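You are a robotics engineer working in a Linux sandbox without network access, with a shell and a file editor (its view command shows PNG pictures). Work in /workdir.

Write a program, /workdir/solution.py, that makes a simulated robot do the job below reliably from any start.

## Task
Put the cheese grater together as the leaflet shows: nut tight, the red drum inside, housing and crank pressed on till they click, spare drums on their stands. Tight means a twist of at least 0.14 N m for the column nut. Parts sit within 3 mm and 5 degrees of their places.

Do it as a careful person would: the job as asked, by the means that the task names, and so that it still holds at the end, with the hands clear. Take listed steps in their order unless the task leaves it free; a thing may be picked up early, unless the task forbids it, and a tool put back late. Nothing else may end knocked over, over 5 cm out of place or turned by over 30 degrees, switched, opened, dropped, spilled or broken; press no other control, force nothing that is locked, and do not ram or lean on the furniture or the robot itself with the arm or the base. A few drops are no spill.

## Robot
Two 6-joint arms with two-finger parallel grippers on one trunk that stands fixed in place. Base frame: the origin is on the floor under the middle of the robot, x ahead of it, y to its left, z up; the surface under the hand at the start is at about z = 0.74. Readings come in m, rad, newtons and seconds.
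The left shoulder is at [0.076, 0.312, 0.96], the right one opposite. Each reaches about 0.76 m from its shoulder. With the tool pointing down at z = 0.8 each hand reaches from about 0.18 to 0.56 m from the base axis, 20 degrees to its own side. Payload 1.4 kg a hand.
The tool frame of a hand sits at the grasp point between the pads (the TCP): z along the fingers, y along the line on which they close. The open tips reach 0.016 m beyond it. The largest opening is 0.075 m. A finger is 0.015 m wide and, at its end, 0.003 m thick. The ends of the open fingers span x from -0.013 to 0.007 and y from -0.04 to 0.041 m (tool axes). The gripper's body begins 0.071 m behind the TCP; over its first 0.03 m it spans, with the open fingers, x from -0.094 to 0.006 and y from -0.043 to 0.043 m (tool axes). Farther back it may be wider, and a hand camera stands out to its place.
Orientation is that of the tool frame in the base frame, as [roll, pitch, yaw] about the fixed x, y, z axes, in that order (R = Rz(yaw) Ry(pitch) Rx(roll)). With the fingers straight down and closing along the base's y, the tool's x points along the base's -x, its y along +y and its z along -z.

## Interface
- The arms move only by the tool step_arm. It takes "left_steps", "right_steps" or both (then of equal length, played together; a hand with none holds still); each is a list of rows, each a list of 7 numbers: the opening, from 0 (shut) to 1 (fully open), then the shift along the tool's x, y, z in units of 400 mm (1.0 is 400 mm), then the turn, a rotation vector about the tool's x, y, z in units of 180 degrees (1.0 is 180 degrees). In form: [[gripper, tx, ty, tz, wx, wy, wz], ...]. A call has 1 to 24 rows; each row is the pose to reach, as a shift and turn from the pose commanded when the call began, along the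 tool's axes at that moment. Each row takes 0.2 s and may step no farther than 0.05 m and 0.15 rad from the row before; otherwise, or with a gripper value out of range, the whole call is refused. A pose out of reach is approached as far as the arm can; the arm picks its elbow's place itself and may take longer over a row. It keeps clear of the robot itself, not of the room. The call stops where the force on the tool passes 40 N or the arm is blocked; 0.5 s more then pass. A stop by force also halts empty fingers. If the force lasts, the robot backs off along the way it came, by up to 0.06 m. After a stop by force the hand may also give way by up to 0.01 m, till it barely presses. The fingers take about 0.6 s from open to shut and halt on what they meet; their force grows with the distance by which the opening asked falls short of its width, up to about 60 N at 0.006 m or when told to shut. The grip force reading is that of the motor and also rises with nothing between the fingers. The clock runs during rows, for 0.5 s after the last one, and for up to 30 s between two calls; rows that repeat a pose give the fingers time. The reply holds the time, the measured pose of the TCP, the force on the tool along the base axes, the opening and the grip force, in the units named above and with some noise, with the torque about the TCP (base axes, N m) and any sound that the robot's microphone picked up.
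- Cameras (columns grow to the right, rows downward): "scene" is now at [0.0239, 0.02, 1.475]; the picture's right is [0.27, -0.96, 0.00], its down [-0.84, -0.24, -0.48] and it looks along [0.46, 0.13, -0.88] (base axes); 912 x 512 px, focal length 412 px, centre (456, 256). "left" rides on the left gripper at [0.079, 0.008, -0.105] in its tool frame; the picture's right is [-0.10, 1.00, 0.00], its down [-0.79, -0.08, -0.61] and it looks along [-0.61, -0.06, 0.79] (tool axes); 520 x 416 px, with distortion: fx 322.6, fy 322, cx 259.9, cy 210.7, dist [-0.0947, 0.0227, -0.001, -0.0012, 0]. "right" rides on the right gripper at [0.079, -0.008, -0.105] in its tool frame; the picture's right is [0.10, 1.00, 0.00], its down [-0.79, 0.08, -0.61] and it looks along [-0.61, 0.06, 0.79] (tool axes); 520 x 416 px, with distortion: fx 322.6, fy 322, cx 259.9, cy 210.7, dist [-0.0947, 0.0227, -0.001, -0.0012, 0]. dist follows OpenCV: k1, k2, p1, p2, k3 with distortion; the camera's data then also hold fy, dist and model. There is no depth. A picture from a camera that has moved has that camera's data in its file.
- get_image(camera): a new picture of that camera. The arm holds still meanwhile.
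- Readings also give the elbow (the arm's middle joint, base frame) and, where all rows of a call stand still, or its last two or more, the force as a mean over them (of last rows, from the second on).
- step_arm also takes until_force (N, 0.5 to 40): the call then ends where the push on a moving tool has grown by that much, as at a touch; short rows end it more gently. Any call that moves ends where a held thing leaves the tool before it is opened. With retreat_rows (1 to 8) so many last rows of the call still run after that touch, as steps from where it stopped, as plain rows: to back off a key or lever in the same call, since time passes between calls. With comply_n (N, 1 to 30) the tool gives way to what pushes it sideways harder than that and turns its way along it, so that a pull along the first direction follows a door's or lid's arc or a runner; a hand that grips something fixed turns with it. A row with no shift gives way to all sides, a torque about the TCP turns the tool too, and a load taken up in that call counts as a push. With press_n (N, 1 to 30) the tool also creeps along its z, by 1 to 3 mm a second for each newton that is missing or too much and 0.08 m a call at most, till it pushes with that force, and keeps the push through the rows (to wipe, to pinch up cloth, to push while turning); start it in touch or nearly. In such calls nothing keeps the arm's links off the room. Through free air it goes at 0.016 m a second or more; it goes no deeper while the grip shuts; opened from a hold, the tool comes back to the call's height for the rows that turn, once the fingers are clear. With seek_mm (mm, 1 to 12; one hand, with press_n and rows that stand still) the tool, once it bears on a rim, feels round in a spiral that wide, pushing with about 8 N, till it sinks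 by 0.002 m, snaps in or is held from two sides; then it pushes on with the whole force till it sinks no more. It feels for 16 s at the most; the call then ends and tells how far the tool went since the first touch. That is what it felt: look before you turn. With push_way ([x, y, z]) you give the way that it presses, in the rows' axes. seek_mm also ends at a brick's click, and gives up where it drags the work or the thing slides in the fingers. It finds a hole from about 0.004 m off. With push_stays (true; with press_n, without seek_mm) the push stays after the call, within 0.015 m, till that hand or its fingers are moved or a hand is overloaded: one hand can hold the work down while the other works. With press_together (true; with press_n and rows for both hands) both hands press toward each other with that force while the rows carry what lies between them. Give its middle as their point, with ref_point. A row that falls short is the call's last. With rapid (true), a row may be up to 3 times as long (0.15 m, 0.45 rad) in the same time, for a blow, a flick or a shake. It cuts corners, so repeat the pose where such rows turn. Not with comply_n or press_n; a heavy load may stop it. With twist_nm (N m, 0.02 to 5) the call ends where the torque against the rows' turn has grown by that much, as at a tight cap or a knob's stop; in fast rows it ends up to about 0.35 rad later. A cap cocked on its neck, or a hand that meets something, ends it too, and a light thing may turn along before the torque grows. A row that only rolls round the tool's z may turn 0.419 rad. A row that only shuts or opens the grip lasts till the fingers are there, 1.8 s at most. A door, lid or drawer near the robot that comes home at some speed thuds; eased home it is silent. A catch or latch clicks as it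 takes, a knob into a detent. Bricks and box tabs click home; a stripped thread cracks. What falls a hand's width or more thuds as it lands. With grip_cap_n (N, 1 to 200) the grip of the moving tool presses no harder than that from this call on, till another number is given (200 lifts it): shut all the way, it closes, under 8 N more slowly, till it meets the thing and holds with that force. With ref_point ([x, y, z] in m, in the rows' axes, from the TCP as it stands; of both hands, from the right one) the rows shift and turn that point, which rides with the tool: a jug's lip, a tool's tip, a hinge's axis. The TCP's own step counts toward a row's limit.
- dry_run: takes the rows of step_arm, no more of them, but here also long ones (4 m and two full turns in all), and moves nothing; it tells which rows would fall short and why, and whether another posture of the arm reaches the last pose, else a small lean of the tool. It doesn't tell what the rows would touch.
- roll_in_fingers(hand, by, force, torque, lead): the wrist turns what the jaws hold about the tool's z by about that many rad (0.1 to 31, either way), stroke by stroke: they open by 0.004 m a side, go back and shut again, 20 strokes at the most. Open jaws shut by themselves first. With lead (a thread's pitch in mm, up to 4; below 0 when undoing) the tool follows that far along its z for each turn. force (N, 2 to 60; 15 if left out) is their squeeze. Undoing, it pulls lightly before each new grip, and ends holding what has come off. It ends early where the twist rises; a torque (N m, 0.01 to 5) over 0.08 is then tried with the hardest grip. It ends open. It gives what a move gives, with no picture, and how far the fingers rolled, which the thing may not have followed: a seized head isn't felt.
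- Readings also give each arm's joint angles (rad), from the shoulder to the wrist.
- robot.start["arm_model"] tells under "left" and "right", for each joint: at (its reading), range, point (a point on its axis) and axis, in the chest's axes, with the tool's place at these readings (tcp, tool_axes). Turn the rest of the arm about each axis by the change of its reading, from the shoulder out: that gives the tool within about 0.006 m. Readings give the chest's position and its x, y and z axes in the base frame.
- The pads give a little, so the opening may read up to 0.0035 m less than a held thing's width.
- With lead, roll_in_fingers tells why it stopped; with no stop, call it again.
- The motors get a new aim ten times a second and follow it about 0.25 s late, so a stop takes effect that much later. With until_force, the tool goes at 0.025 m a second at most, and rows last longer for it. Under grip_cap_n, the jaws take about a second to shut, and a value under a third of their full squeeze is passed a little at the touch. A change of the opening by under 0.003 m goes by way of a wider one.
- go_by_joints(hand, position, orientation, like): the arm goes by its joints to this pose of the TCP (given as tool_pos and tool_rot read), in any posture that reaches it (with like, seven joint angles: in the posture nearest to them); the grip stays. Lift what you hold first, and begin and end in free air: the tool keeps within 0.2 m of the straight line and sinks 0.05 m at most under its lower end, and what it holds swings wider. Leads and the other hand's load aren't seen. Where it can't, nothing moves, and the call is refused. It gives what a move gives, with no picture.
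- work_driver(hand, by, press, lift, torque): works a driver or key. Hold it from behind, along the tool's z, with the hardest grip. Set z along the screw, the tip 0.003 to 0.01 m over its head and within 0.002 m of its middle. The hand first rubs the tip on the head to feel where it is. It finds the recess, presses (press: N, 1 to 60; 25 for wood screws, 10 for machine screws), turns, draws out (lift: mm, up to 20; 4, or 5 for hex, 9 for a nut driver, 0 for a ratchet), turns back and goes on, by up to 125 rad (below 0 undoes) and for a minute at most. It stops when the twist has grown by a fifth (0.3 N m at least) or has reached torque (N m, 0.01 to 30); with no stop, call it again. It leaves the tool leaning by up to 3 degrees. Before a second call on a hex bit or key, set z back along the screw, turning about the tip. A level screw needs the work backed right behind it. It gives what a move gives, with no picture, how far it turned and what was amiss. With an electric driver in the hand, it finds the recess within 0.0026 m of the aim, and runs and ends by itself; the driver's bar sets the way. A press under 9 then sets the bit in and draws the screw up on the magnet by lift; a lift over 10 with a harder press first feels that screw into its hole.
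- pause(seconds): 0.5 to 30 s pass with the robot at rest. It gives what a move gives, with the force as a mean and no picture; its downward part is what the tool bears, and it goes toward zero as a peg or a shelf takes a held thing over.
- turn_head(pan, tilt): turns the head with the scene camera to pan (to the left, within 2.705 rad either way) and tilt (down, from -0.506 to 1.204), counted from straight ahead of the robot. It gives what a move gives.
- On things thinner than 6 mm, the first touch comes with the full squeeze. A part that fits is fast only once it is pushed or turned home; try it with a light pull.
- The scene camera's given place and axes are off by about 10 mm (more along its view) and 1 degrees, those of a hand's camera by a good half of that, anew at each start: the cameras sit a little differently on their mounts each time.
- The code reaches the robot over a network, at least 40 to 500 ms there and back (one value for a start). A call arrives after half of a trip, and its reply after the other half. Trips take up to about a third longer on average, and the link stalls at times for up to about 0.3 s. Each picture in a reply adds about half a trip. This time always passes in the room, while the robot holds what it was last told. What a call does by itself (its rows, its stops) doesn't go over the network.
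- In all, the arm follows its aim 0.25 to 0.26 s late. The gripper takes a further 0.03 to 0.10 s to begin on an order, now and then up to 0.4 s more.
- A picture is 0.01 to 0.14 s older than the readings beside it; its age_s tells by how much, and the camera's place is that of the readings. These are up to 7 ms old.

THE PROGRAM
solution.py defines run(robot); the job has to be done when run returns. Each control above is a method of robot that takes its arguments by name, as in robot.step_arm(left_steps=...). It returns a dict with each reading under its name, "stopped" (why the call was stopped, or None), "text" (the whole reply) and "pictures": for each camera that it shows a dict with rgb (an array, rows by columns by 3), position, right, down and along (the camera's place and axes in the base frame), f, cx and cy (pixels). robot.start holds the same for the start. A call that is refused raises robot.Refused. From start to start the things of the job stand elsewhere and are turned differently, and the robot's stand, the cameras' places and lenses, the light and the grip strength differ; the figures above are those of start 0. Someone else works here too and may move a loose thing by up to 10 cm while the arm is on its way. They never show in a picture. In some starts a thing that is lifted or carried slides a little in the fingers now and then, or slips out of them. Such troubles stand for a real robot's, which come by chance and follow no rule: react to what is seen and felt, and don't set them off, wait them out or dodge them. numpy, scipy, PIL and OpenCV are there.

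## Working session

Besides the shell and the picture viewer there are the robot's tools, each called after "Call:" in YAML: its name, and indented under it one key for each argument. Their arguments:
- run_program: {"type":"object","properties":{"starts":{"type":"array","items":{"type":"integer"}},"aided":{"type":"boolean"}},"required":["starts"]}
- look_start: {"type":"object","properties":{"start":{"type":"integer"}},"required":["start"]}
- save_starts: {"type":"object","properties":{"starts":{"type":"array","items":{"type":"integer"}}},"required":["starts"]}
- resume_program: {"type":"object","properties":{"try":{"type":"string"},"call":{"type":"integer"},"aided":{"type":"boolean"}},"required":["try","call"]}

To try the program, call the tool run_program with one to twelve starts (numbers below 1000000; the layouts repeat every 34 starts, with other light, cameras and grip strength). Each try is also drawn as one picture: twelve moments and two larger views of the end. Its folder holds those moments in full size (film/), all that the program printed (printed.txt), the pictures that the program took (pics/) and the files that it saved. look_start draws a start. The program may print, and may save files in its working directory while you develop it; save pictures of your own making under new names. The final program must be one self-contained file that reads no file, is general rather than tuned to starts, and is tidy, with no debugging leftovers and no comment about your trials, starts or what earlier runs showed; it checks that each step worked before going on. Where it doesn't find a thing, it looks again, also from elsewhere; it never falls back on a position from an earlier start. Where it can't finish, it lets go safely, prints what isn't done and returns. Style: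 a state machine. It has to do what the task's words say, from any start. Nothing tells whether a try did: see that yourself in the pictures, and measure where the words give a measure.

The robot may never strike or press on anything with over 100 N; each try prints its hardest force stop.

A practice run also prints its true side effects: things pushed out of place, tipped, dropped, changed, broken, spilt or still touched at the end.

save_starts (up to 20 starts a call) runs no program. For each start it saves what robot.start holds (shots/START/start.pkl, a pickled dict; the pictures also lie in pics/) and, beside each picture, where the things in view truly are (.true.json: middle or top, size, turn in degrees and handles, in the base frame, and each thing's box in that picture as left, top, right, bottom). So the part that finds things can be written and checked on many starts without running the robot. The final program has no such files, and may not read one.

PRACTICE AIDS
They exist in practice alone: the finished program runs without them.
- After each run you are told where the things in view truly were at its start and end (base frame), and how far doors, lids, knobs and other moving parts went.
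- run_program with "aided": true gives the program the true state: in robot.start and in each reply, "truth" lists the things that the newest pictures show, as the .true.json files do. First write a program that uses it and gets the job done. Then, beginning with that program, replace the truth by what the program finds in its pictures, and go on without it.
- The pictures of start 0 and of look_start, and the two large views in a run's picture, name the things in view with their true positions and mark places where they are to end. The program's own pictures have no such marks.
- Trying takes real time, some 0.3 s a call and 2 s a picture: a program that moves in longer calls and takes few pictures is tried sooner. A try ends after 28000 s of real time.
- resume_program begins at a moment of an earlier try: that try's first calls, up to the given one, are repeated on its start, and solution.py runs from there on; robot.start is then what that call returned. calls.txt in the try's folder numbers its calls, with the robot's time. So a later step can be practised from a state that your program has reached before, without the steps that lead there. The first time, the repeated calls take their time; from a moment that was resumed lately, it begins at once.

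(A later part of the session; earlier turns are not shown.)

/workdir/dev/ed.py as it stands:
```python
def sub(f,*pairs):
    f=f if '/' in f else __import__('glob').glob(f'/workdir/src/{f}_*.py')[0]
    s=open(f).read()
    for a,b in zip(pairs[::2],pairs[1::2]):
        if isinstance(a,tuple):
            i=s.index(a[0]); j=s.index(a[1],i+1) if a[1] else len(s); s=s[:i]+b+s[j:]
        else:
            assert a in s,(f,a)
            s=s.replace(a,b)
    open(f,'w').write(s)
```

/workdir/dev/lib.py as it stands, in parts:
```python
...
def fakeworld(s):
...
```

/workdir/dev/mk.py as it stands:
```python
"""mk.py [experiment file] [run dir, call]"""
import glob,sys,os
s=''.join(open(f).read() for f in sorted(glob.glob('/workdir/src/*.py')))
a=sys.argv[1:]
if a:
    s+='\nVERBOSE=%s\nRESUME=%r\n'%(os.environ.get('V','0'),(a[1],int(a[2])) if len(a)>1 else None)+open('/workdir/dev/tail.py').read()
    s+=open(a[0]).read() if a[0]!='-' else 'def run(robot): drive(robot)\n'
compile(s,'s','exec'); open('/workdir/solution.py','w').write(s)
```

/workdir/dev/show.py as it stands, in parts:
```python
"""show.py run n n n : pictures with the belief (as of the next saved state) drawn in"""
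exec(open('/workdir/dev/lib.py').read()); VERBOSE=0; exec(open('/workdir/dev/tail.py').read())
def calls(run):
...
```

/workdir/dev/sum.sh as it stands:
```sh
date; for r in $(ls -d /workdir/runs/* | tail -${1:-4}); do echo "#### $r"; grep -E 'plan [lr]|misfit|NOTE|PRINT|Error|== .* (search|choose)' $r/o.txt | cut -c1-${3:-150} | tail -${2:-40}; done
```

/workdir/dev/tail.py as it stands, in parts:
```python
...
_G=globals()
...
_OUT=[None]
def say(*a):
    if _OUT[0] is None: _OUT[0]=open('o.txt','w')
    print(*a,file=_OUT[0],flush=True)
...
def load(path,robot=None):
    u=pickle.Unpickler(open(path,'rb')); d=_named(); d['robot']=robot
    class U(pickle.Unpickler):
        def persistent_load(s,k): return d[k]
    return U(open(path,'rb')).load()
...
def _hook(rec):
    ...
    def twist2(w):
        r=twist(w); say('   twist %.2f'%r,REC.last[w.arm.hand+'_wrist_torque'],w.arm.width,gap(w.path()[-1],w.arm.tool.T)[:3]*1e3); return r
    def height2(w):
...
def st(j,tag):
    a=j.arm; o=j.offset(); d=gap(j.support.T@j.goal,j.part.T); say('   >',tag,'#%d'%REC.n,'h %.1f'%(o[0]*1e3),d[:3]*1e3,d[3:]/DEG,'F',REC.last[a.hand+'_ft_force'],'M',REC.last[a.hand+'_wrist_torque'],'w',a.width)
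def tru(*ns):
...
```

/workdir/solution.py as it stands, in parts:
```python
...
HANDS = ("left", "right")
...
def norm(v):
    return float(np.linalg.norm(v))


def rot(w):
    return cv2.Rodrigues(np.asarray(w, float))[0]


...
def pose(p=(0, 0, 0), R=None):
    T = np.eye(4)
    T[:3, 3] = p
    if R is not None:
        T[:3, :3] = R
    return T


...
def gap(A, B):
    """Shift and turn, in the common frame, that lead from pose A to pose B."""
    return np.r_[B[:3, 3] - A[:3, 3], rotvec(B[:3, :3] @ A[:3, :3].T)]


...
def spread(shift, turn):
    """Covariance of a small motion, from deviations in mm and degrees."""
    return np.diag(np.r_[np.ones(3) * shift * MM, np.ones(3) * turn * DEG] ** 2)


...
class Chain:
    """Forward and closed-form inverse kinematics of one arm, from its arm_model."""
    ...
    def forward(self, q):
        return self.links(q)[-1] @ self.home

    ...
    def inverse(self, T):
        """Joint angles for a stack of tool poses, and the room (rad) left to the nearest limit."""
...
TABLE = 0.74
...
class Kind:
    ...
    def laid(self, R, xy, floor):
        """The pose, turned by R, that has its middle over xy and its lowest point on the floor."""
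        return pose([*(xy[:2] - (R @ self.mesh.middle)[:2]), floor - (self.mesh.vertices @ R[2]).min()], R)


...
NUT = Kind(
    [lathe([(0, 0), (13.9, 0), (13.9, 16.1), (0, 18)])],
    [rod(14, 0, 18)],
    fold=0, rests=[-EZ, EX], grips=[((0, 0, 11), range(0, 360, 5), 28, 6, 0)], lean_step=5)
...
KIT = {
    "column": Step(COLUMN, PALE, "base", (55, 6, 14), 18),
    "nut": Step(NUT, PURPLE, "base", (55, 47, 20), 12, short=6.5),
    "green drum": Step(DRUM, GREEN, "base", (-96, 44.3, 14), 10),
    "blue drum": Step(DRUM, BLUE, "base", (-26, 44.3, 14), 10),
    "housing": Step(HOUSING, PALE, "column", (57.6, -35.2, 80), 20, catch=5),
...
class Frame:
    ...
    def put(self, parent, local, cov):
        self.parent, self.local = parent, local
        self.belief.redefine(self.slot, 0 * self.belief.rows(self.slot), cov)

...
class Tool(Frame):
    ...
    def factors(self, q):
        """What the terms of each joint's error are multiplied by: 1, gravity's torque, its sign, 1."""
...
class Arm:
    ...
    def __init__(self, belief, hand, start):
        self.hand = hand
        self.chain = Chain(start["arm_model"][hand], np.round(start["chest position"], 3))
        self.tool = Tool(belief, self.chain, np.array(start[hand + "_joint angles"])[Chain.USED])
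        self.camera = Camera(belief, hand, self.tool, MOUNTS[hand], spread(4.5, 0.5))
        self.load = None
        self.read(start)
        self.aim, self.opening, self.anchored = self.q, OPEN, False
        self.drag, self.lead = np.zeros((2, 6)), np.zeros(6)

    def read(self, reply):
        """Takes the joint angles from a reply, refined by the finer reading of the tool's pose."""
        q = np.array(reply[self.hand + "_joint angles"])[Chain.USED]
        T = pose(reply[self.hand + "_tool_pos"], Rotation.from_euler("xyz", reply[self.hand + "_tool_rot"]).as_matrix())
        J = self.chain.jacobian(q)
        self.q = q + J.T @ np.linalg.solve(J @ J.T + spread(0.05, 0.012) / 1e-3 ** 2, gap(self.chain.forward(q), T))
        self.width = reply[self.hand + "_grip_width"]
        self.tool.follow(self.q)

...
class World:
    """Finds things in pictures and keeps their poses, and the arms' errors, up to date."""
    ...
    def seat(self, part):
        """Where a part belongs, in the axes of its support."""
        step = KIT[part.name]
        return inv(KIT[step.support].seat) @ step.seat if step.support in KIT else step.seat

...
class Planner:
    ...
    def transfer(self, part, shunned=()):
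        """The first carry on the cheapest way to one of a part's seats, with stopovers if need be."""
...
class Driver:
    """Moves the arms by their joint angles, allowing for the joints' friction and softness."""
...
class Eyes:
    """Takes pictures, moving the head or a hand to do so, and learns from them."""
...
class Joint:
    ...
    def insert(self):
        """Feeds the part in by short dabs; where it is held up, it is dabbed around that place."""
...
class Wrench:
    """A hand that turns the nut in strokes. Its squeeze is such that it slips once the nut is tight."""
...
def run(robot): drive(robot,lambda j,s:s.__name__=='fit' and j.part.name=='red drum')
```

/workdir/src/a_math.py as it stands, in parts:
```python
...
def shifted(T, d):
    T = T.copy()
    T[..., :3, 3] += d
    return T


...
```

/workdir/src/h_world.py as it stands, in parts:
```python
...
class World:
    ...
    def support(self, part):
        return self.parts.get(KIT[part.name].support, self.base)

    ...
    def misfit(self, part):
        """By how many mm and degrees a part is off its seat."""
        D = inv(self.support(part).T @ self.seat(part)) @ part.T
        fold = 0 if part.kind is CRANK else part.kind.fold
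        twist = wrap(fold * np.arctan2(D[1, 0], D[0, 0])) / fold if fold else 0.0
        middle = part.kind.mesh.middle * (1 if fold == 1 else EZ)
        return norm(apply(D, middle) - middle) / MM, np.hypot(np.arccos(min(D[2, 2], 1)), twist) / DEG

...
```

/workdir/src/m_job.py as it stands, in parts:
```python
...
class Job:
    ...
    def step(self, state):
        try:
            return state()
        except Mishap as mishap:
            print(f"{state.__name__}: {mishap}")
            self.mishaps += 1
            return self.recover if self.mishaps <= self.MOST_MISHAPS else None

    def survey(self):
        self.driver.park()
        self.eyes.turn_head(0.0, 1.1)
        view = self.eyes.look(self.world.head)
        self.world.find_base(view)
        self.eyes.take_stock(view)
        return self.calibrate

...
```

Call:
run_program:
  starts: [4,20,12,29]
  aided: true

```text
start 4: the program crashed; ended at 0 s after 0 calls; force stops 0; side effects: none; picture: runs/018_start4/film.png
truly, at the start (base frame, m): grater column middle [0.381, -0.299, 0.795], turned 125.0 degrees; coarse drum middle [0.257, 0.332, 0.784], turned 0.0 degrees; fine drum middle [0.46, 0.311, 0.802], turned 91.0 degrees; medium drum middle [0.47, 0.49, 0.802], turned 142.0 degrees; feed chute middle [0.333, -0.196, 0.779], turned 164.0 degrees; food pusher middle [0.286, 0.485, 0.793], turned -80.0 degrees; catch cup middle [0.37, 0.398, 0.778], turned 26.0 degrees; column nut middle [0.278, 0.103, 0.761], turned -50.0 degrees; grater housing middle [0.483, -0.091, 0.801], turned 88.0 degrees; grater crank middle [0.249, -0.116, 0.763], turned 0.0 degrees; grater board middle [0.347, 0.112, 0.759], turned -90.0 degrees; grater base middle [0.402, 0.112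, 0.768], turned -90.0 degrees; green napkin middle [0.3, 0.783, 0.76], its own corners [[0.321, 0.768, 0.74], [0.283, 0.662, 0.741], [0.346, 0.743, 0.751], [0.282, 0.927, 0.741]], 18% lying open; red striped towel middle [0.555, 0.732, 0.759], its own corners [[0.53, 0.819, 0.753], [0.464, 0.699, 0.741], [0.542, 0.623, 0.742], [0.729, 0.771, 0.742]], 31% lying open
truly, at the end (base frame, m): grater column middle [0.381, -0.299, 0.795], turned 125.0 degrees; coarse drum middle [0.257, 0.332, 0.784], turned 0.0 degrees; fine drum middle [0.46, 0.311, 0.802], turned 91.0 degrees; medium drum middle [0.47, 0.49, 0.802], turned 142.0 degrees; feed chute middle [0.333, -0.196, 0.779], turned 164.0 degrees; food pusher middle [0.286, 0.485, 0.793], turned -80.0 degrees; catch cup middle [0.37, 0.398, 0.778], turned 26.0 degrees; column nut middle [0.278, 0.103, 0.761], turned -50.0 degrees; grater housing middle [0.483, -0.091, 0.801], turned 88.0 degrees; grater crank middle [0.249, -0.116, 0.763], turned 0.0 degrees; grater board middle [0.347, 0.112, 0.759], turned -90.0 degrees; grater base middle [0.402, 0.112, 0.768], turned -90.0 degrees; green napkin middle [0.3, 0.783, 0.76], its own corners [[0.321, 0.768, 0.74], [0.283, 0.662, 0.741], [0.346, 0.743, 0.751], [0.282, 0.927, 0.741]], 18% lying open; red striped towel middle [0.555, 0.732, 0.759], its own corners [[0.53, 0.819, 0.753], [0.464, 0.699, 0.741], [0.542, 0.623, 0.742], [0.729, 0.771, 0.742]], 31% lying open
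Traceback (most recent call last):
  File "solution.py", line 2270, in drive
    say('== #%d t=%.0f real=%.0f cpu=%.0f %s %s'%(rec.n,job.driver.clock,time.time()-t0,time.process_time(),state.__name__,job.part.name if job.part else ''))
    ~~~^^^^^^^^^^^^^^^^^^^^^^^^^^^^^^^^^^^^^^^^^^^^^^^^^^^^^^^^^^^^^^^^^^^^^^^^^^^^^^^^^^^^^^^^^^^^^^^^^^^^^^^^^^^^^^^^^^^^^^^^^^^^^^^^^^^^^^^^^^^^^^^^^^^^^^^
  File "solution.py", line 2197, in say
    print(*a,file=_OUT[0],flush=True)
    ~~~~~^^^^^^^^^^^^^^^^^^^^^^^^^^^^
TypeError: _hook.<locals>.<lambda>() got an unexpected keyword argument 'file'

During handling of the above exception, another exception occurred:

Traceback (most recent call last):
  File "solution.py", line 2283, in run
    def run(robot): drive(robot,lambda j,s:s.__name__=='fit' and j.part.name=='red drum')
                    ~~~~~^^^^^^^^^^^^^^^^^^^^^^^^^^^^^^^^^^^^^^^^^^^^^^^^^^^^^^^^^^^^^^^^
  File "solution.py", line 2275, in drive
    except Exception: say(traceback.format_exc())
                      ~~~^^^^^^^^^^^^^^^^^^^^^^^^
  File "solution.py", line 2197, in say
    print(*a,file=_OUT[0],flush=True)
    ~~~~~^^^^^^^^^^^^^^^^^^^^^^^^^^^^
TypeError: _hook.<locals>.<lambda>() got an unexpected keyword argument 'file'

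start 20: the program crashed; ended at 0 s after 0 calls; force stops 0; side effects: none; picture: runs/018_start20/film.png
truly, at the start (base frame, m): grater column middle [0.426, -0.228, 0.795], turned -104.0 degrees; coarse drum middle [0.307, 0.182, 0.784], turned 81.0 degrees; fine drum middle [0.513, 0.165, 0.802], turned 136.0 degrees; medium drum middle [0.52, 0.291, 0.802], turned 96.0 degrees; feed chute middle [0.304, -0.057, 0.779], turned -156.0 degrees; food pusher middle [0.264, 0.385, 0.793], turned -52.0 degrees; catch cup middle [0.349, 0.332, 0.778], turned -74.0 degrees; column nut middle [0.453, -0.415, 0.761], turned 82.0 degrees; grater housing middle [0.258, -0.374, 0.801], turned 54.0 degrees; grater crank middle [0.3, -0.266, 0.763], turned 0.0 degrees; grater board middle [0.397, -0.038, 0.759], turned -90.0 degrees; grater base middle [0.452, -0.038, 0.768], turned -90.0 degrees; green napkin middle [0.349, 0.633, 0.76], its own corners [[0.371, 0.618, 0.74], [0.333, 0.513, 0.741], [0.396, 0.593, 0.751], [0.332, 0.777, 0.741]], 18% lying open; grater leaflet middle [0.714, -0.066, 0.873], turned -96.0 degrees; red striped towel middle [0.605, 0.582, 0.759], its own corners [[0.579, 0.669, 0.753], [0.514, 0.549, 0.741], [0.592, 0.473, 0.742], [0.778, 0.622, 0.742]], 31% lying open
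truly, at the end (base frame, m): grater column middle [0.426, -0.228, 0.795], turned -104.0 degrees; coarse drum middle [0.307, 0.182, 0.784], turned 81.0 degrees; fine drum middle [0.513, 0.165, 0.802], turned 136.0 degrees; medium drum middle [0.52, 0.291, 0.802], turned 96.0 degrees; feed chute middle [0.304, -0.057, 0.779], turned -156.0 degrees; food pusher middle [0.264, 0.385, 0.793], turned -52.0 degrees; catch cup middle [0.349, 0.332, 0.778], turned -74.0 degrees; column nut middle [0.453, -0.415, 0.761], turned 82.0 degrees; grater housing middle [0.258, -0.374, 0.801], turned 54.0 degrees; grater crank middle [0.3, -0.266, 0.763], turned 0.0 degrees; grater board middle [0.397, -0.038, 0.759], turned -90.0 degrees; grater base middle [0.452, -0.038, 0.768], turned -90.0 degrees; green napkin middle [0.349, 0.633, 0.76], its own corners [[0.371, 0.618, 0.74], [0.333, 0.513, 0.741], [0.396, 0.593, 0.751], [0.332, 0.777, 0.741]], 18% lying open; grater leaflet middle [0.714, -0.066, 0.873], turned -96.0 degrees; red striped towel middle [0.605, 0.582, 0.759], its own corners [[0.579, 0.669, 0.753], [0.514, 0.549, 0.741], [0.592, 0.473, 0.742], [0.778, 0.622, 0.742]], 31% lying open
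Traceback (most recent call last):
  File "solution.py", line 2270, in drive
    say('== #%d t=%.0f real=%.0f cpu=%.0f %s %s'%(rec.n,job.driver.clock,time.time()-t0,time.process_time(),state.__name__,job.part.name if job.part else ''))
    ~~~^^^^^^^^^^^^^^^^^^^^^^^^^^^^^^^^^^^^^^^^^^^^^^^^^^^^^^^^^^^^^^^^^^^^^^^^^^^^^^^^^^^^^^^^^^^^^^^^^^^^^^^^^^^^^^^^^^^^^^^^^^^^^^^^^^^^^^^^^^^^^^^^^^^^^^^
  File "solution.py", line 2197, in say
    print(*a,file=_OUT[0],flush=True)
    ~~~~~^^^^^^^^^^^^^^^^^^^^^^^^^^^^
TypeError: _hook.<locals>.<lambda>() got an unexpected keyword argument 'file'

During handling of the above exception, another exception occurred:

Traceback (most recent call last):
  File "solution.py", line 2283, in run
    def run(robot): drive(robot,lambda j,s:s.__name__=='fit' and j.part.name=='red drum')
                    ~~~~~^^^^^^^^^^^^^^^^^^^^^^^^^^^^^^^^^^^^^^^^^^^^^^^^^^^^^^^^^^^^^^^^
  File "solution.py", line 2275, in drive
    except Exception: say(traceback.format_exc())
                      ~~~^^^^^^^^^^^^^^^^^^^^^^^^
  File "solution.py", line 2197, in say
    print(*a,file=_OUT[0],flush=True)
    ~~~~~^^^^^^^^^^^^^^^^^^^^^^^^^^^^
TypeError: _hook.<locals>.<lambda>() got an unexpected keyword argument 'file'

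start 12: the program crashed; ended at 0 s after 0 calls; force stops 0; side effects: none; picture: runs/018_start12/film.png
truly, at the start (base frame, m): grater column middle [0.485, -0.335, 0.795], turned -108.0 degrees; coarse drum middle [0.357, 0.282, 0.784], turned 77.0 degrees; fine drum middle [0.287, 0.1, 0.802], turned -25.0 degrees; medium drum middle [0.571, 0.435, 0.802], turned 80.0 degrees; feed chute middle [0.36, -0.332, 0.779], turned -172.0 degrees; food pusher middle [0.465, 0.271, 0.793], turned -164.0 degrees; catch cup middle [0.347, 0.188, 0.778], turned 178.0 degrees; column nut middle [0.481, -0.11, 0.761], turned -68.0 degrees; grater housing middle [0.487, -0.195, 0.801], turned -91.0 degrees; grater crank middle [0.349, -0.166, 0.763], turned 0.0 degrees; grater board middle [0.447, 0.062, 0.759], turned -90.0 degrees; grater base middle [0.502, 0.062, 0.768], turned -90.0 degrees
truly, at the end (base frame, m): grater column middle [0.485, -0.335, 0.795], turned -108.0 degrees; coarse drum middle [0.357, 0.282, 0.784], turned 77.0 degrees; fine drum middle [0.287, 0.1, 0.802], turned -25.0 degrees; medium drum middle [0.571, 0.435, 0.802], turned 80.0 degrees; feed chute middle [0.36, -0.332, 0.779], turned -172.0 degrees; food pusher middle [0.465, 0.271, 0.793], turned -164.0 degrees; catch cup middle [0.347, 0.188, 0.778], turned 178.0 degrees; column nut middle [0.481, -0.11, 0.761], turned -68.0 degrees; grater housing middle [0.487, -0.195, 0.801], turned -91.0 degrees; grater crank middle [0.349, -0.166, 0.763], turned 0.0 degrees; grater board middle [0.447, 0.062, 0.759], turned -90.0 degrees; grater base middle [0.502, 0.062, 0.768], turned -90.0 degrees
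Traceback (most recent call last):
  File "solution.py", line 2270, in drive
    say('== #%d t=%.0f real=%.0f cpu=%.0f %s %s'%(rec.n,job.driver.clock,time.time()-t0,time.process_time(),state.__name__,job.part.name if job.part else ''))
    ~~~^^^^^^^^^^^^^^^^^^^^^^^^^^^^^^^^^^^^^^^^^^^^^^^^^^^^^^^^^^^^^^^^^^^^^^^^^^^^^^^^^^^^^^^^^^^^^^^^^^^^^^^^^^^^^^^^^^^^^^^^^^^^^^^^^^^^^^^^^^^^^^^^^^^^^^^
  File "solution.py", line 2197, in say
    print(*a,file=_OUT[0],flush=True)
    ~~~~~^^^^^^^^^^^^^^^^^^^^^^^^^^^^
TypeError: _hook.<locals>.<lambda>() got an unexpected keyword argument 'file'

During handling of the above exception, another exception occurred:

Traceback (most recent call last):
  File "solution.py", line 2283, in run
    def run(robot): drive(robot,lambda j,s:s.__name__=='fit' and j.part.name=='red drum')
                    ~~~~~^^^^^^^^^^^^^^^^^^^^^^^^^^^^^^^^^^^^^^^^^^^^^^^^^^^^^^^^^^^^^^^^
  File "solution.py", line 2275, in drive
    except Exception: say(traceback.format_exc())
                      ~~~^^^^^^^^^^^^^^^^^^^^^^^^
  File "solution.py", line 2197, in say
    print(*a,file=_OUT[0],flush=True)
    ~~~~~^^^^^^^^^^^^^^^^^^^^^^^^^^^^
TypeError: _hook.<locals>.<lambda>() got an unexpected keyword argument 'file'

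start 29: the program crashed; ended at 0 s after 0 calls; force stops 0; side effects: none; picture: runs/018_start29/film.png
truly, at the start (base frame, m): grater column middle [0.558, -0.183, 0.795], turned -90.0 degrees; coarse drum middle [0.407, 0.232, 0.784], turned 61.0 degrees; fine drum middle [0.412, 0.051, 0.802], turned 115.0 degrees; medium drum middle [0.524, 0.478, 0.79], turned -65.0 degrees; feed chute middle [0.503, -0.319, 0.779], turned -104.0 degrees; food pusher middle [0.393, 0.428, 0.793], turned 120.0 degrees; catch cup middle [0.598, 0.279, 0.778], turned -96.0 degrees; column nut middle [0.487, -0.397, 0.761], turned -167.0 degrees; grater housing middle [0.582, -0.296, 0.801], turned -90.0 degrees; grater crank middle [0.399, -0.216, 0.763], turned 0.0 degrees; grater board middle [0.497, 0.012, 0.759], turned -90.0 degrees; grater base middle [0.552, 0.012, 0.768], turned -90.0 degrees; green napkin middle [0.45, 0.683, 0.76], its own corners [[0.471, 0.668, 0.74], [0.433, 0.562, 0.741], [0.496, 0.643, 0.751], [0.432, 0.826, 0.741]], 18% lying open
truly, at the end (base frame, m): grater column middle [0.558, -0.183, 0.795], turned -90.0 degrees; coarse drum middle [0.407, 0.232, 0.784], turned 61.0 degrees; fine drum middle [0.412, 0.051, 0.802], turned 115.0 degrees; medium drum middle [0.524, 0.478, 0.79], turned -65.0 degrees; feed chute middle [0.503, -0.319, 0.779], turned -104.0 degrees; food pusher middle [0.393, 0.428, 0.793], turned 120.0 degrees; catch cup middle [0.598, 0.279, 0.778], turned -96.0 degrees; column nut middle [0.487, -0.397, 0.761], turned -167.0 degrees; grater housing middle [0.582, -0.296, 0.801], turned -90.0 degrees; grater crank middle [0.399, -0.216, 0.763], turned 0.0 degrees; grater board middle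 [0.497, 0.012, 0.759], turned -90.0 degrees; grater base middle [0.552, 0.012, 0.768], turned -90.0 degrees; green napkin middle [0.45, 0.683, 0.76], its own corners [[0.471, 0.668, 0.74], [0.433, 0.562, 0.741], [0.496, 0.643, 0.751], [0.432, 0.826, 0.741]], 18% lying open
Traceback (most recent call last):
  File "solution.py", line 2270, in drive
    say('== #%d t=%.0f real=%.0f cpu=%.0f %s %s'%(rec.n,job.driver.clock,time.time()-t0,time.process_time(),state.__name__,job.part.name if job.part else ''))
    ~~~^^^^^^^^^^^^^^^^^^^^^^^^^^^^^^^^^^^^^^^^^^^^^^^^^^^^^^^^^^^^^^^^^^^^^^^^^^^^^^^^^^^^^^^^^^^^^^^^^^^^^^^^^^^^^^^^^^^^^^^^^^^^^^^^^^^^^^^^^^^^^^^^^^^^^^^
  File "solution.py", line 2197, in say
    print(*a,file=_OUT[0],flush=True)
    ~~~~~^^^^^^^^^^^^^^^^^^^^^^^^^^^^
TypeError: _hook.<locals>.<lambda>() got an unexpected keyword argument 'file'

During handling of the above exception, another exception occurred:

Traceback (most recent call last):
  File "solution.py", line 2283, in run
    def run(robot): drive(robot,lambda j,s:s.__name__=='fit' and j.part.name=='red drum')
                    ~~~~~^^^^^^^^^^^^^^^^^^^^^^^^^^^^^^^^^^^^^^^^^^^^^^^^^^^^^^^^^^^^^^^^
  File "solution.py", line 2275, in drive
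    except Exception: say(traceback.format_exc())
                      ~~~^^^^^^^^^^^^^^^^^^^^^^^^
  File "solution.py", line 2197, in say
    print(*a,file=_OUT[0],flush=True)
    ~~~~~^^^^^^^^^^^^^^^^^^^^^^^^^^^^
TypeError: _hook.<locals>.<lambda>() got an unexpected keyword argument 'file'
```

```bash
cd /workdir; bash dev/sum.sh
```

```text
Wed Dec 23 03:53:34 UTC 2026
#### /workdir/runs/018_start12
#### /workdir/runs/018_start20
#### /workdir/runs/018_start29
#### /workdir/runs/018_start4
```

```bash
cd /workdir; rm -rf runs/018*/pics; python3 - <<'E'
exec(open('dev/ed.py').read())
sub('dev/tail.py',"    print(*a,file=_OUT[0],flush=True)","    _OUT[0].write(' '.join(map(str,a))+'\\n'); _OUT[0].flush()")
E
cat > dev/fake.py <<'E'
"""fake.py starts [chaos] : runs solution.py (dev build) on a kinematic stand-in with perfect sight"""
import sys,os,pickle,time,json,glob
src=open('/workdir/solution.py').read(); exec(compile(src,'/workdir/solution.py','exec'))
exec(open('/workdir/dev/lib.py').read().split('\n',3)[3])
CHAOS=float(sys.argv[2]) if len(sys.argv)>2 else 0
class Fake:
    class Refused(Exception): pass
    def __init__(s,n):
        s.start=pickle.load(open(f'/workdir/shots/{n}/start.pkl','rb')); s.W=fakeworld(n); s.t=0; s.rng=np.random.default_rng(n)
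        s.ch={a.hand:a.chain for a in s.W.arms}; s.q={h:np.array(s.start[h+'_joint angles'])[Chain.USED] for h in HANDS}
        s.T={h:s.ch[h].forward(s.q[h]) for h in HANDS}; s.w={h:.075 for h in HANDS}; s.text=''; s.low=1
    def reply(s,stopped=None):
        s.t+=.9; r=dict(clock=s.t,stopped=stopped,text=s.text); s.text=''
        for h in HANDS:
            T=s.ch[h].forward(s.q[h]); r.update({h+'_joint angles':np.insert(s.q[h],2,0),h+'_tool_pos':T[:3,3],h+'_tool_rot':Rotation.from_matrix(T[:3,:3]).as_euler('xyz'),h+'_grip_width':s.w[h],h+'_ft_force':[0]*3,h+'_wrist_torque':[0]*3})
        return r
    def to(s,h,T):
        a=REC.job.world.arms[HANDS.index(h)]; q,room=s.ch[h].inverse(T); s.T[h]=T
        if not np.allclose(s.ch[h].forward(q[0]),T,atol=2e-3) or (q[0]<s.ch[h].low).any() or (q[0]>s.ch[h].high).any(): s.text='hand out of reach %s'%q[0]
        if s.pressing: return
        b=(Driver.FRICTION+Driver.FRICTION_PER_LOAD*np.abs(a.tool.factors(q[0])[1]))/Driver.STIFFNESS; s.q[h]=np.clip(s.q[h],q[0]-b,q[0]+b)
    pressing=False
    def go_by_joints(s,hand,position,orientation,like): s.to(hand,pose(position,Rotation.from_euler('xyz',orientation).as_matrix())); return s.reply()
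    def turn_head(s,**k): return s.reply()
    def pause(s,**k): return s.reply()
    def get_image(s,camera): s.t+=1; return dict(pictures={})
    def step_arm(s,**k):
        f=sys._getframe(); s.pressing=False; stopped=None
        while f: s.pressing|=f.f_code.co_name=='press'; f=f.f_back
        if s.pressing: s.text='click'
        for h in HANDS:
            T0=P=s.T[h]; j=REC.job; a=j.world.arms[HANDS.index(h)]
            for x in k.get(h+'_steps',[]):
                T=T0@pose(np.array(x[1:4])*.4,rot(np.array(x[4:])*np.pi)); g=gap(P,T); P=T
                if norm(g[:3])>.05 or norm(g[3:])>.15 or not 0<=x[0]<=1: raise s.Refused('row %s %s'%(g,x[0]))
                s.to(h,T); s.t+=.2
                if x[0]: s.w[h]=x[0]*.075
                elif a.load is None and s.w[h]: s.w[h]=j.transfer.width-.001 if j.transfer.arm is a and norm(j.part.middle-a.tool.T[:3,3])<.09 else .027 if j.part.kind is NUT else 0
            if a.load is not None and s.w[h] and s.rng.random()<CHAOS/2: s.w[h]=0; stopped='the held thing left the tool'; DROPPED.add(a.load.name)
        s.pressing=False
        return s.reply(stopped)
class V:
    def __init__(s,c): s.camera=c; s.T=c.T
DROPPED=set()
def look(e,c): e.robot.get_image(camera=c.name); return V(c)
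def find(w,v,t,near=None,reach=0,**k):
    o={**F.W.parts,'base':F.W.base,'board':F.W.board,'leaflet':F.W.leaflet}[t.name]
    if not o.known: o.put(None,o.kind.laid(np.eye(3),F.W.base.T[:3,3]+[-.1,.48,0],TABLE),spread(0,0)); o.known=True
    if t.name in KIT and F.rng.random()<CHAOS: return False
    if not t.known or t.name in DROPPED: t.put(None,o.T,spread(0,0)); DROPPED.discard(t.name)
    t.known=True; return True
def track(w,v,t,*a,**k):
    if t.kind is NUT and t.parent is w.base: t.local=w.seat(t)
    return F.rng.random()>CHAOS and t.name not in DROPPED
Eyes.look=look; World.find=find; World.track=track; World.find_base=lambda w,v: all([find(w,v,t) for t in (w.base,w.board,w.leaflet)]); Wrench.twist=lambda w:.3
dump=lambda *a:None
def _hook(rec): _G['print']=lambda *a: say('PRINT',*a)
import builtins
for n in eval(sys.argv[1]):
    os.makedirs(f'/tmp/f/{n}',exist_ok=True); os.chdir(f'/tmp/f/{n}'); _OUT[0]=None; F=Fake(n); t=time.time(); run(F); o=open('o.txt').read().split('\n')
    builtins.print(n,'t=%.0f calls %d cpu %.0f'%(F.t,REC.n,time.time()-t),[p.name for p in REC.job.world.parts.values() if not p.seated],[l[:110] for l in o if 'PRINT' in l or 'Error' in l or 'reach' in l][-6:],flush=True)
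E
python3 dev/mk.py -; export OMP_NUM_THREADS=1; (python3 dev/fake.py '[4,20,9]' & python3 dev/fake.py '[12,29,0]'; wait)
```

```text
12 t=2984 calls 1614 cpu 245 ['red drum', 'crank', 'chute', 'pusher', 'cup'] ['PRINT carry: the right arm has no free way']
29 t=4723 calls 2312 cpu 280 ['red drum', 'crank', 'chute', 'pusher', 'cup'] ['PRINT carry: the right arm has no free way']
Still running in the background as job /tmp/bash_jobs.1000/684db714a945 (pid 4523).
```

```bash
kill -- -$(cat /tmp/bash_jobs.1000/684db714a945/pid); cd /tmp/f; for s in 4 12; do grep -E '==|misfit|plan ' $s/o.txt | head -24; done
```

```text
== #0 t=0 real=0 cpu=4 survey 
== #5 t=10 real=0 cpu=4 calibrate 
== #23 t=51 real=2 cpu=5 choose 
== #24 t=51 real=2 cpu=5 inspect column
== #26 t=57 real=2 cpu=5 plan column
   plan right tilt 10 at [  3.1 -41.   53.5] w 0.03 seat True cost 0.1
== #26 t=57 real=2 cpu=5 pick column
== #30 t=65 real=2 cpu=5 carry column
== #35 t=75 real=3 cpu=6 fit column
== #42 t=87 real=3 cpu=6 verify column
   misfit 3.3 mm 0.1 deg in base [54.6  6.3 10.8]
== #47 t=96 real=4 cpu=7 plan column
   plan left tilt 0 at [  0.  -43.8  54. ] w 0.034 seat True cost 0.0
== #47 t=96 real=4 cpu=7 pick column
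== #52 t=109 real=4 cpu=7 carry column
== #52 t=109 real=4 cpu=7 fit column
== #54 t=111 real=4 cpu=7 verify column
   misfit 3.3 mm 0.1 deg in base [54.7  6.3 10.8]
== #59 t=121 real=5 cpu=9 plan column
   plan left tilt 0 at [ -0.  -43.8  54. ] w 0.034 seat True cost 0.0
== #59 t=121 real=5 cpu=9 pick column
== #63 t=128 real=5 cpu=9 carry column
== #63 t=128 real=5 cpu=9 fit column
== #65 t=131 real=5 cpu=9 verify column
== #0 t=0 real=0 cpu=4 survey 
== #5 t=11 real=0 cpu=4 calibrate 
== #23 t=58 real=2 cpu=5 choose 
== #24 t=58 real=2 cpu=5 inspect column
== #26 t=65 real=2 cpu=6 plan column
   plan right tilt 20 at [ -0.  -44.3  52.9] w 0.034 seat True cost 0.3
== #26 t=65 real=2 cpu=6 pick column
== #30 t=72 real=2 cpu=6 carry column
== #34 t=79 real=3 cpu=7 fit column
== #42 t=92 real=3 cpu=7 verify column
   misfit 3.3 mm 0.2 deg in base [54.5  6.6 10.8]
== #47 t=101 real=4 cpu=7 plan column
   plan left tilt 20 at [ -3.3 -41.   52.9] w 0.03 seat True cost 0.3
== #47 t=101 real=4 cpu=8 pick column
== #52 t=115 real=4 cpu=8 carry column
== #52 t=115 real=4 cpu=8 fit column
== #54 t=118 real=4 cpu=8 verify column
   misfit 3.3 mm 0.1 deg in base [54.6  6.6 10.8]
== #59 t=127 real=5 cpu=9 plan column
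   plan left tilt 20 at [ -0.  -44.3  52.9] w 0.034 seat True cost 0.3
== #59 t=127 real=5 cpu=9 pick column
== #63 t=135 real=5 cpu=9 carry column
== #63 t=135 real=6 cpu=9 fit column
== #65 t=138 real=6 cpu=9 verify column
```

```bash
cd /workdir; python3 - <<'E'
exec(open('dev/ed.py').read())
sub('dev/fake.py',"    return F.rng.random()>CHAOS and","    if t.name in KIT and t.parent is None and w.misfit(t)[0]<12: t.local=shifted(t.T,(w.support(t).T@w.seat(t))[:3,3]-t.T[:3,3])\n    return F.rng.random()>CHAOS and")
sub('m','''        self.mishaps += 1
        return self.plan
''','''        return self.plan if self.may_retry(f"the {part.name} is not home") else None
''',('            print(f"{state','    def survey'),'''            return self.recover if self.may_retry(mishap) else None

    def may_retry(self, mishap):
        print(f"Trouble: {mishap}.")
        self.mishaps += 1
        return self.mishaps <= self.MOST_MISHAPS

''')
E
python3 dev/mk.py -; export OMP_NUM_THREADS=1; (timeout 200 python3 dev/fake.py '[4,20,9]' & timeout 200 python3 dev/fake.py '[12,29,0]'; wait)
```

```text
12 t=312 calls 166 cpu 15 ['blue drum', 'housing', 'red drum', 'crank', 'chute', 'pusher', 'cup'] ['PRINT Trouble: the left arm has no free way.', 'PRINT Trouble: the left arm has no free way.', 'PRINT Trouble: the left arm has no free way.', 'PRINT Trouble: the left arm has no free way.', 'PRINT Trouble: the left arm has no free way.']
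4 t=462 calls 248 cpu 19 [] []
29 t=444 calls 246 cpu 14 [] []
20 t=490 calls 267 cpu 18 [] ['PRINT Trouble: the left arm has no free way.', 'PRINT Trouble: the left arm has no free way.']
0 t=456 calls 245 cpu 17 [] []
9 t=549 calls 304 cpu 24 [] []
```

```bash
cd /tmp/f; for s in 12 20; do grep -E '==|PRINT|plan ' $s/o.txt | grep -B4 -A3 PRINT | head -24; done
```

```text
== #100 t=208 real=6 cpu=9 plan blue drum
   plan left tilt 20 at [-1.8  3.1 58.9] w 0.052000000000000005 seat True cost 0.6
== #100 t=208 real=6 cpu=9 pick blue drum
== #104 t=216 real=6 cpu=9 carry blue drum
PRINT Trouble: the left arm has no free way.
== #106 t=218 real=7 cpu=10 recover blue drum
== #113 t=230 real=7 cpu=10 inspect blue drum
== #115 t=232 real=7 cpu=10 plan blue drum
   plan left tilt 30 at [ 1.1 -3.9 58.3] w 0.052000000000000005 seat True cost 0.7
== #115 t=232 real=7 cpu=10 pick blue drum
== #119 t=242 real=7 cpu=10 carry blue drum
PRINT Trouble: the left arm has no free way.
== #121 t=243 real=8 cpu=11 recover blue drum
== #128 t=254 real=9 cpu=12 inspect blue drum
== #130 t=256 real=9 cpu=12 plan blue drum
   plan left tilt 10 at [-1.2 -1.2 60.4] w 0.052000000000000005 seat True cost 0.7
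== #130 t=256 real=9 cpu=12 pick blue drum
== #134 t=263 real=9 cpu=12 carry blue drum
PRINT Trouble: the left arm has no free way.
== #136 t=265 real=10 cpu=13 recover blue drum
== #143 t=275 real=10 cpu=13 inspect blue drum
== #145 t=277 real=10 cpu=13 plan blue drum
   plan left tilt 20 at [-0.   0.9 60.6] w 0.052000000000000005 seat True cost 1.0
== #145 t=277 real=10 cpu=13 pick blue drum
== #96 t=184 real=5 cpu=26 plan blue drum
   plan left tilt 20 at [-0.   3.6 58.9] w 0.052000000000000005 seat True cost 0.6
== #96 t=184 real=5 cpu=27 pick blue drum
== #100 t=192 real=5 cpu=27 carry blue drum
PRINT Trouble: the left arm has no free way.
== #102 t=194 real=7 cpu=29 recover blue drum
== #109 t=206 real=7 cpu=29 inspect blue drum
== #111 t=209 real=7 cpu=29 plan blue drum
   plan left tilt 30 at [-1.1 -3.9 58.3] w 0.052000000000000005 seat True cost 0.7
== #111 t=209 real=7 cpu=29 pick blue drum
== #115 t=218 real=8 cpu=30 carry blue drum
PRINT Trouble: the left arm has no free way.
== #117 t=220 real=10 cpu=31 recover blue drum
== #124 t=230 real=10 cpu=32 inspect blue drum
== #126 t=232 real=10 cpu=32 plan blue drum
```

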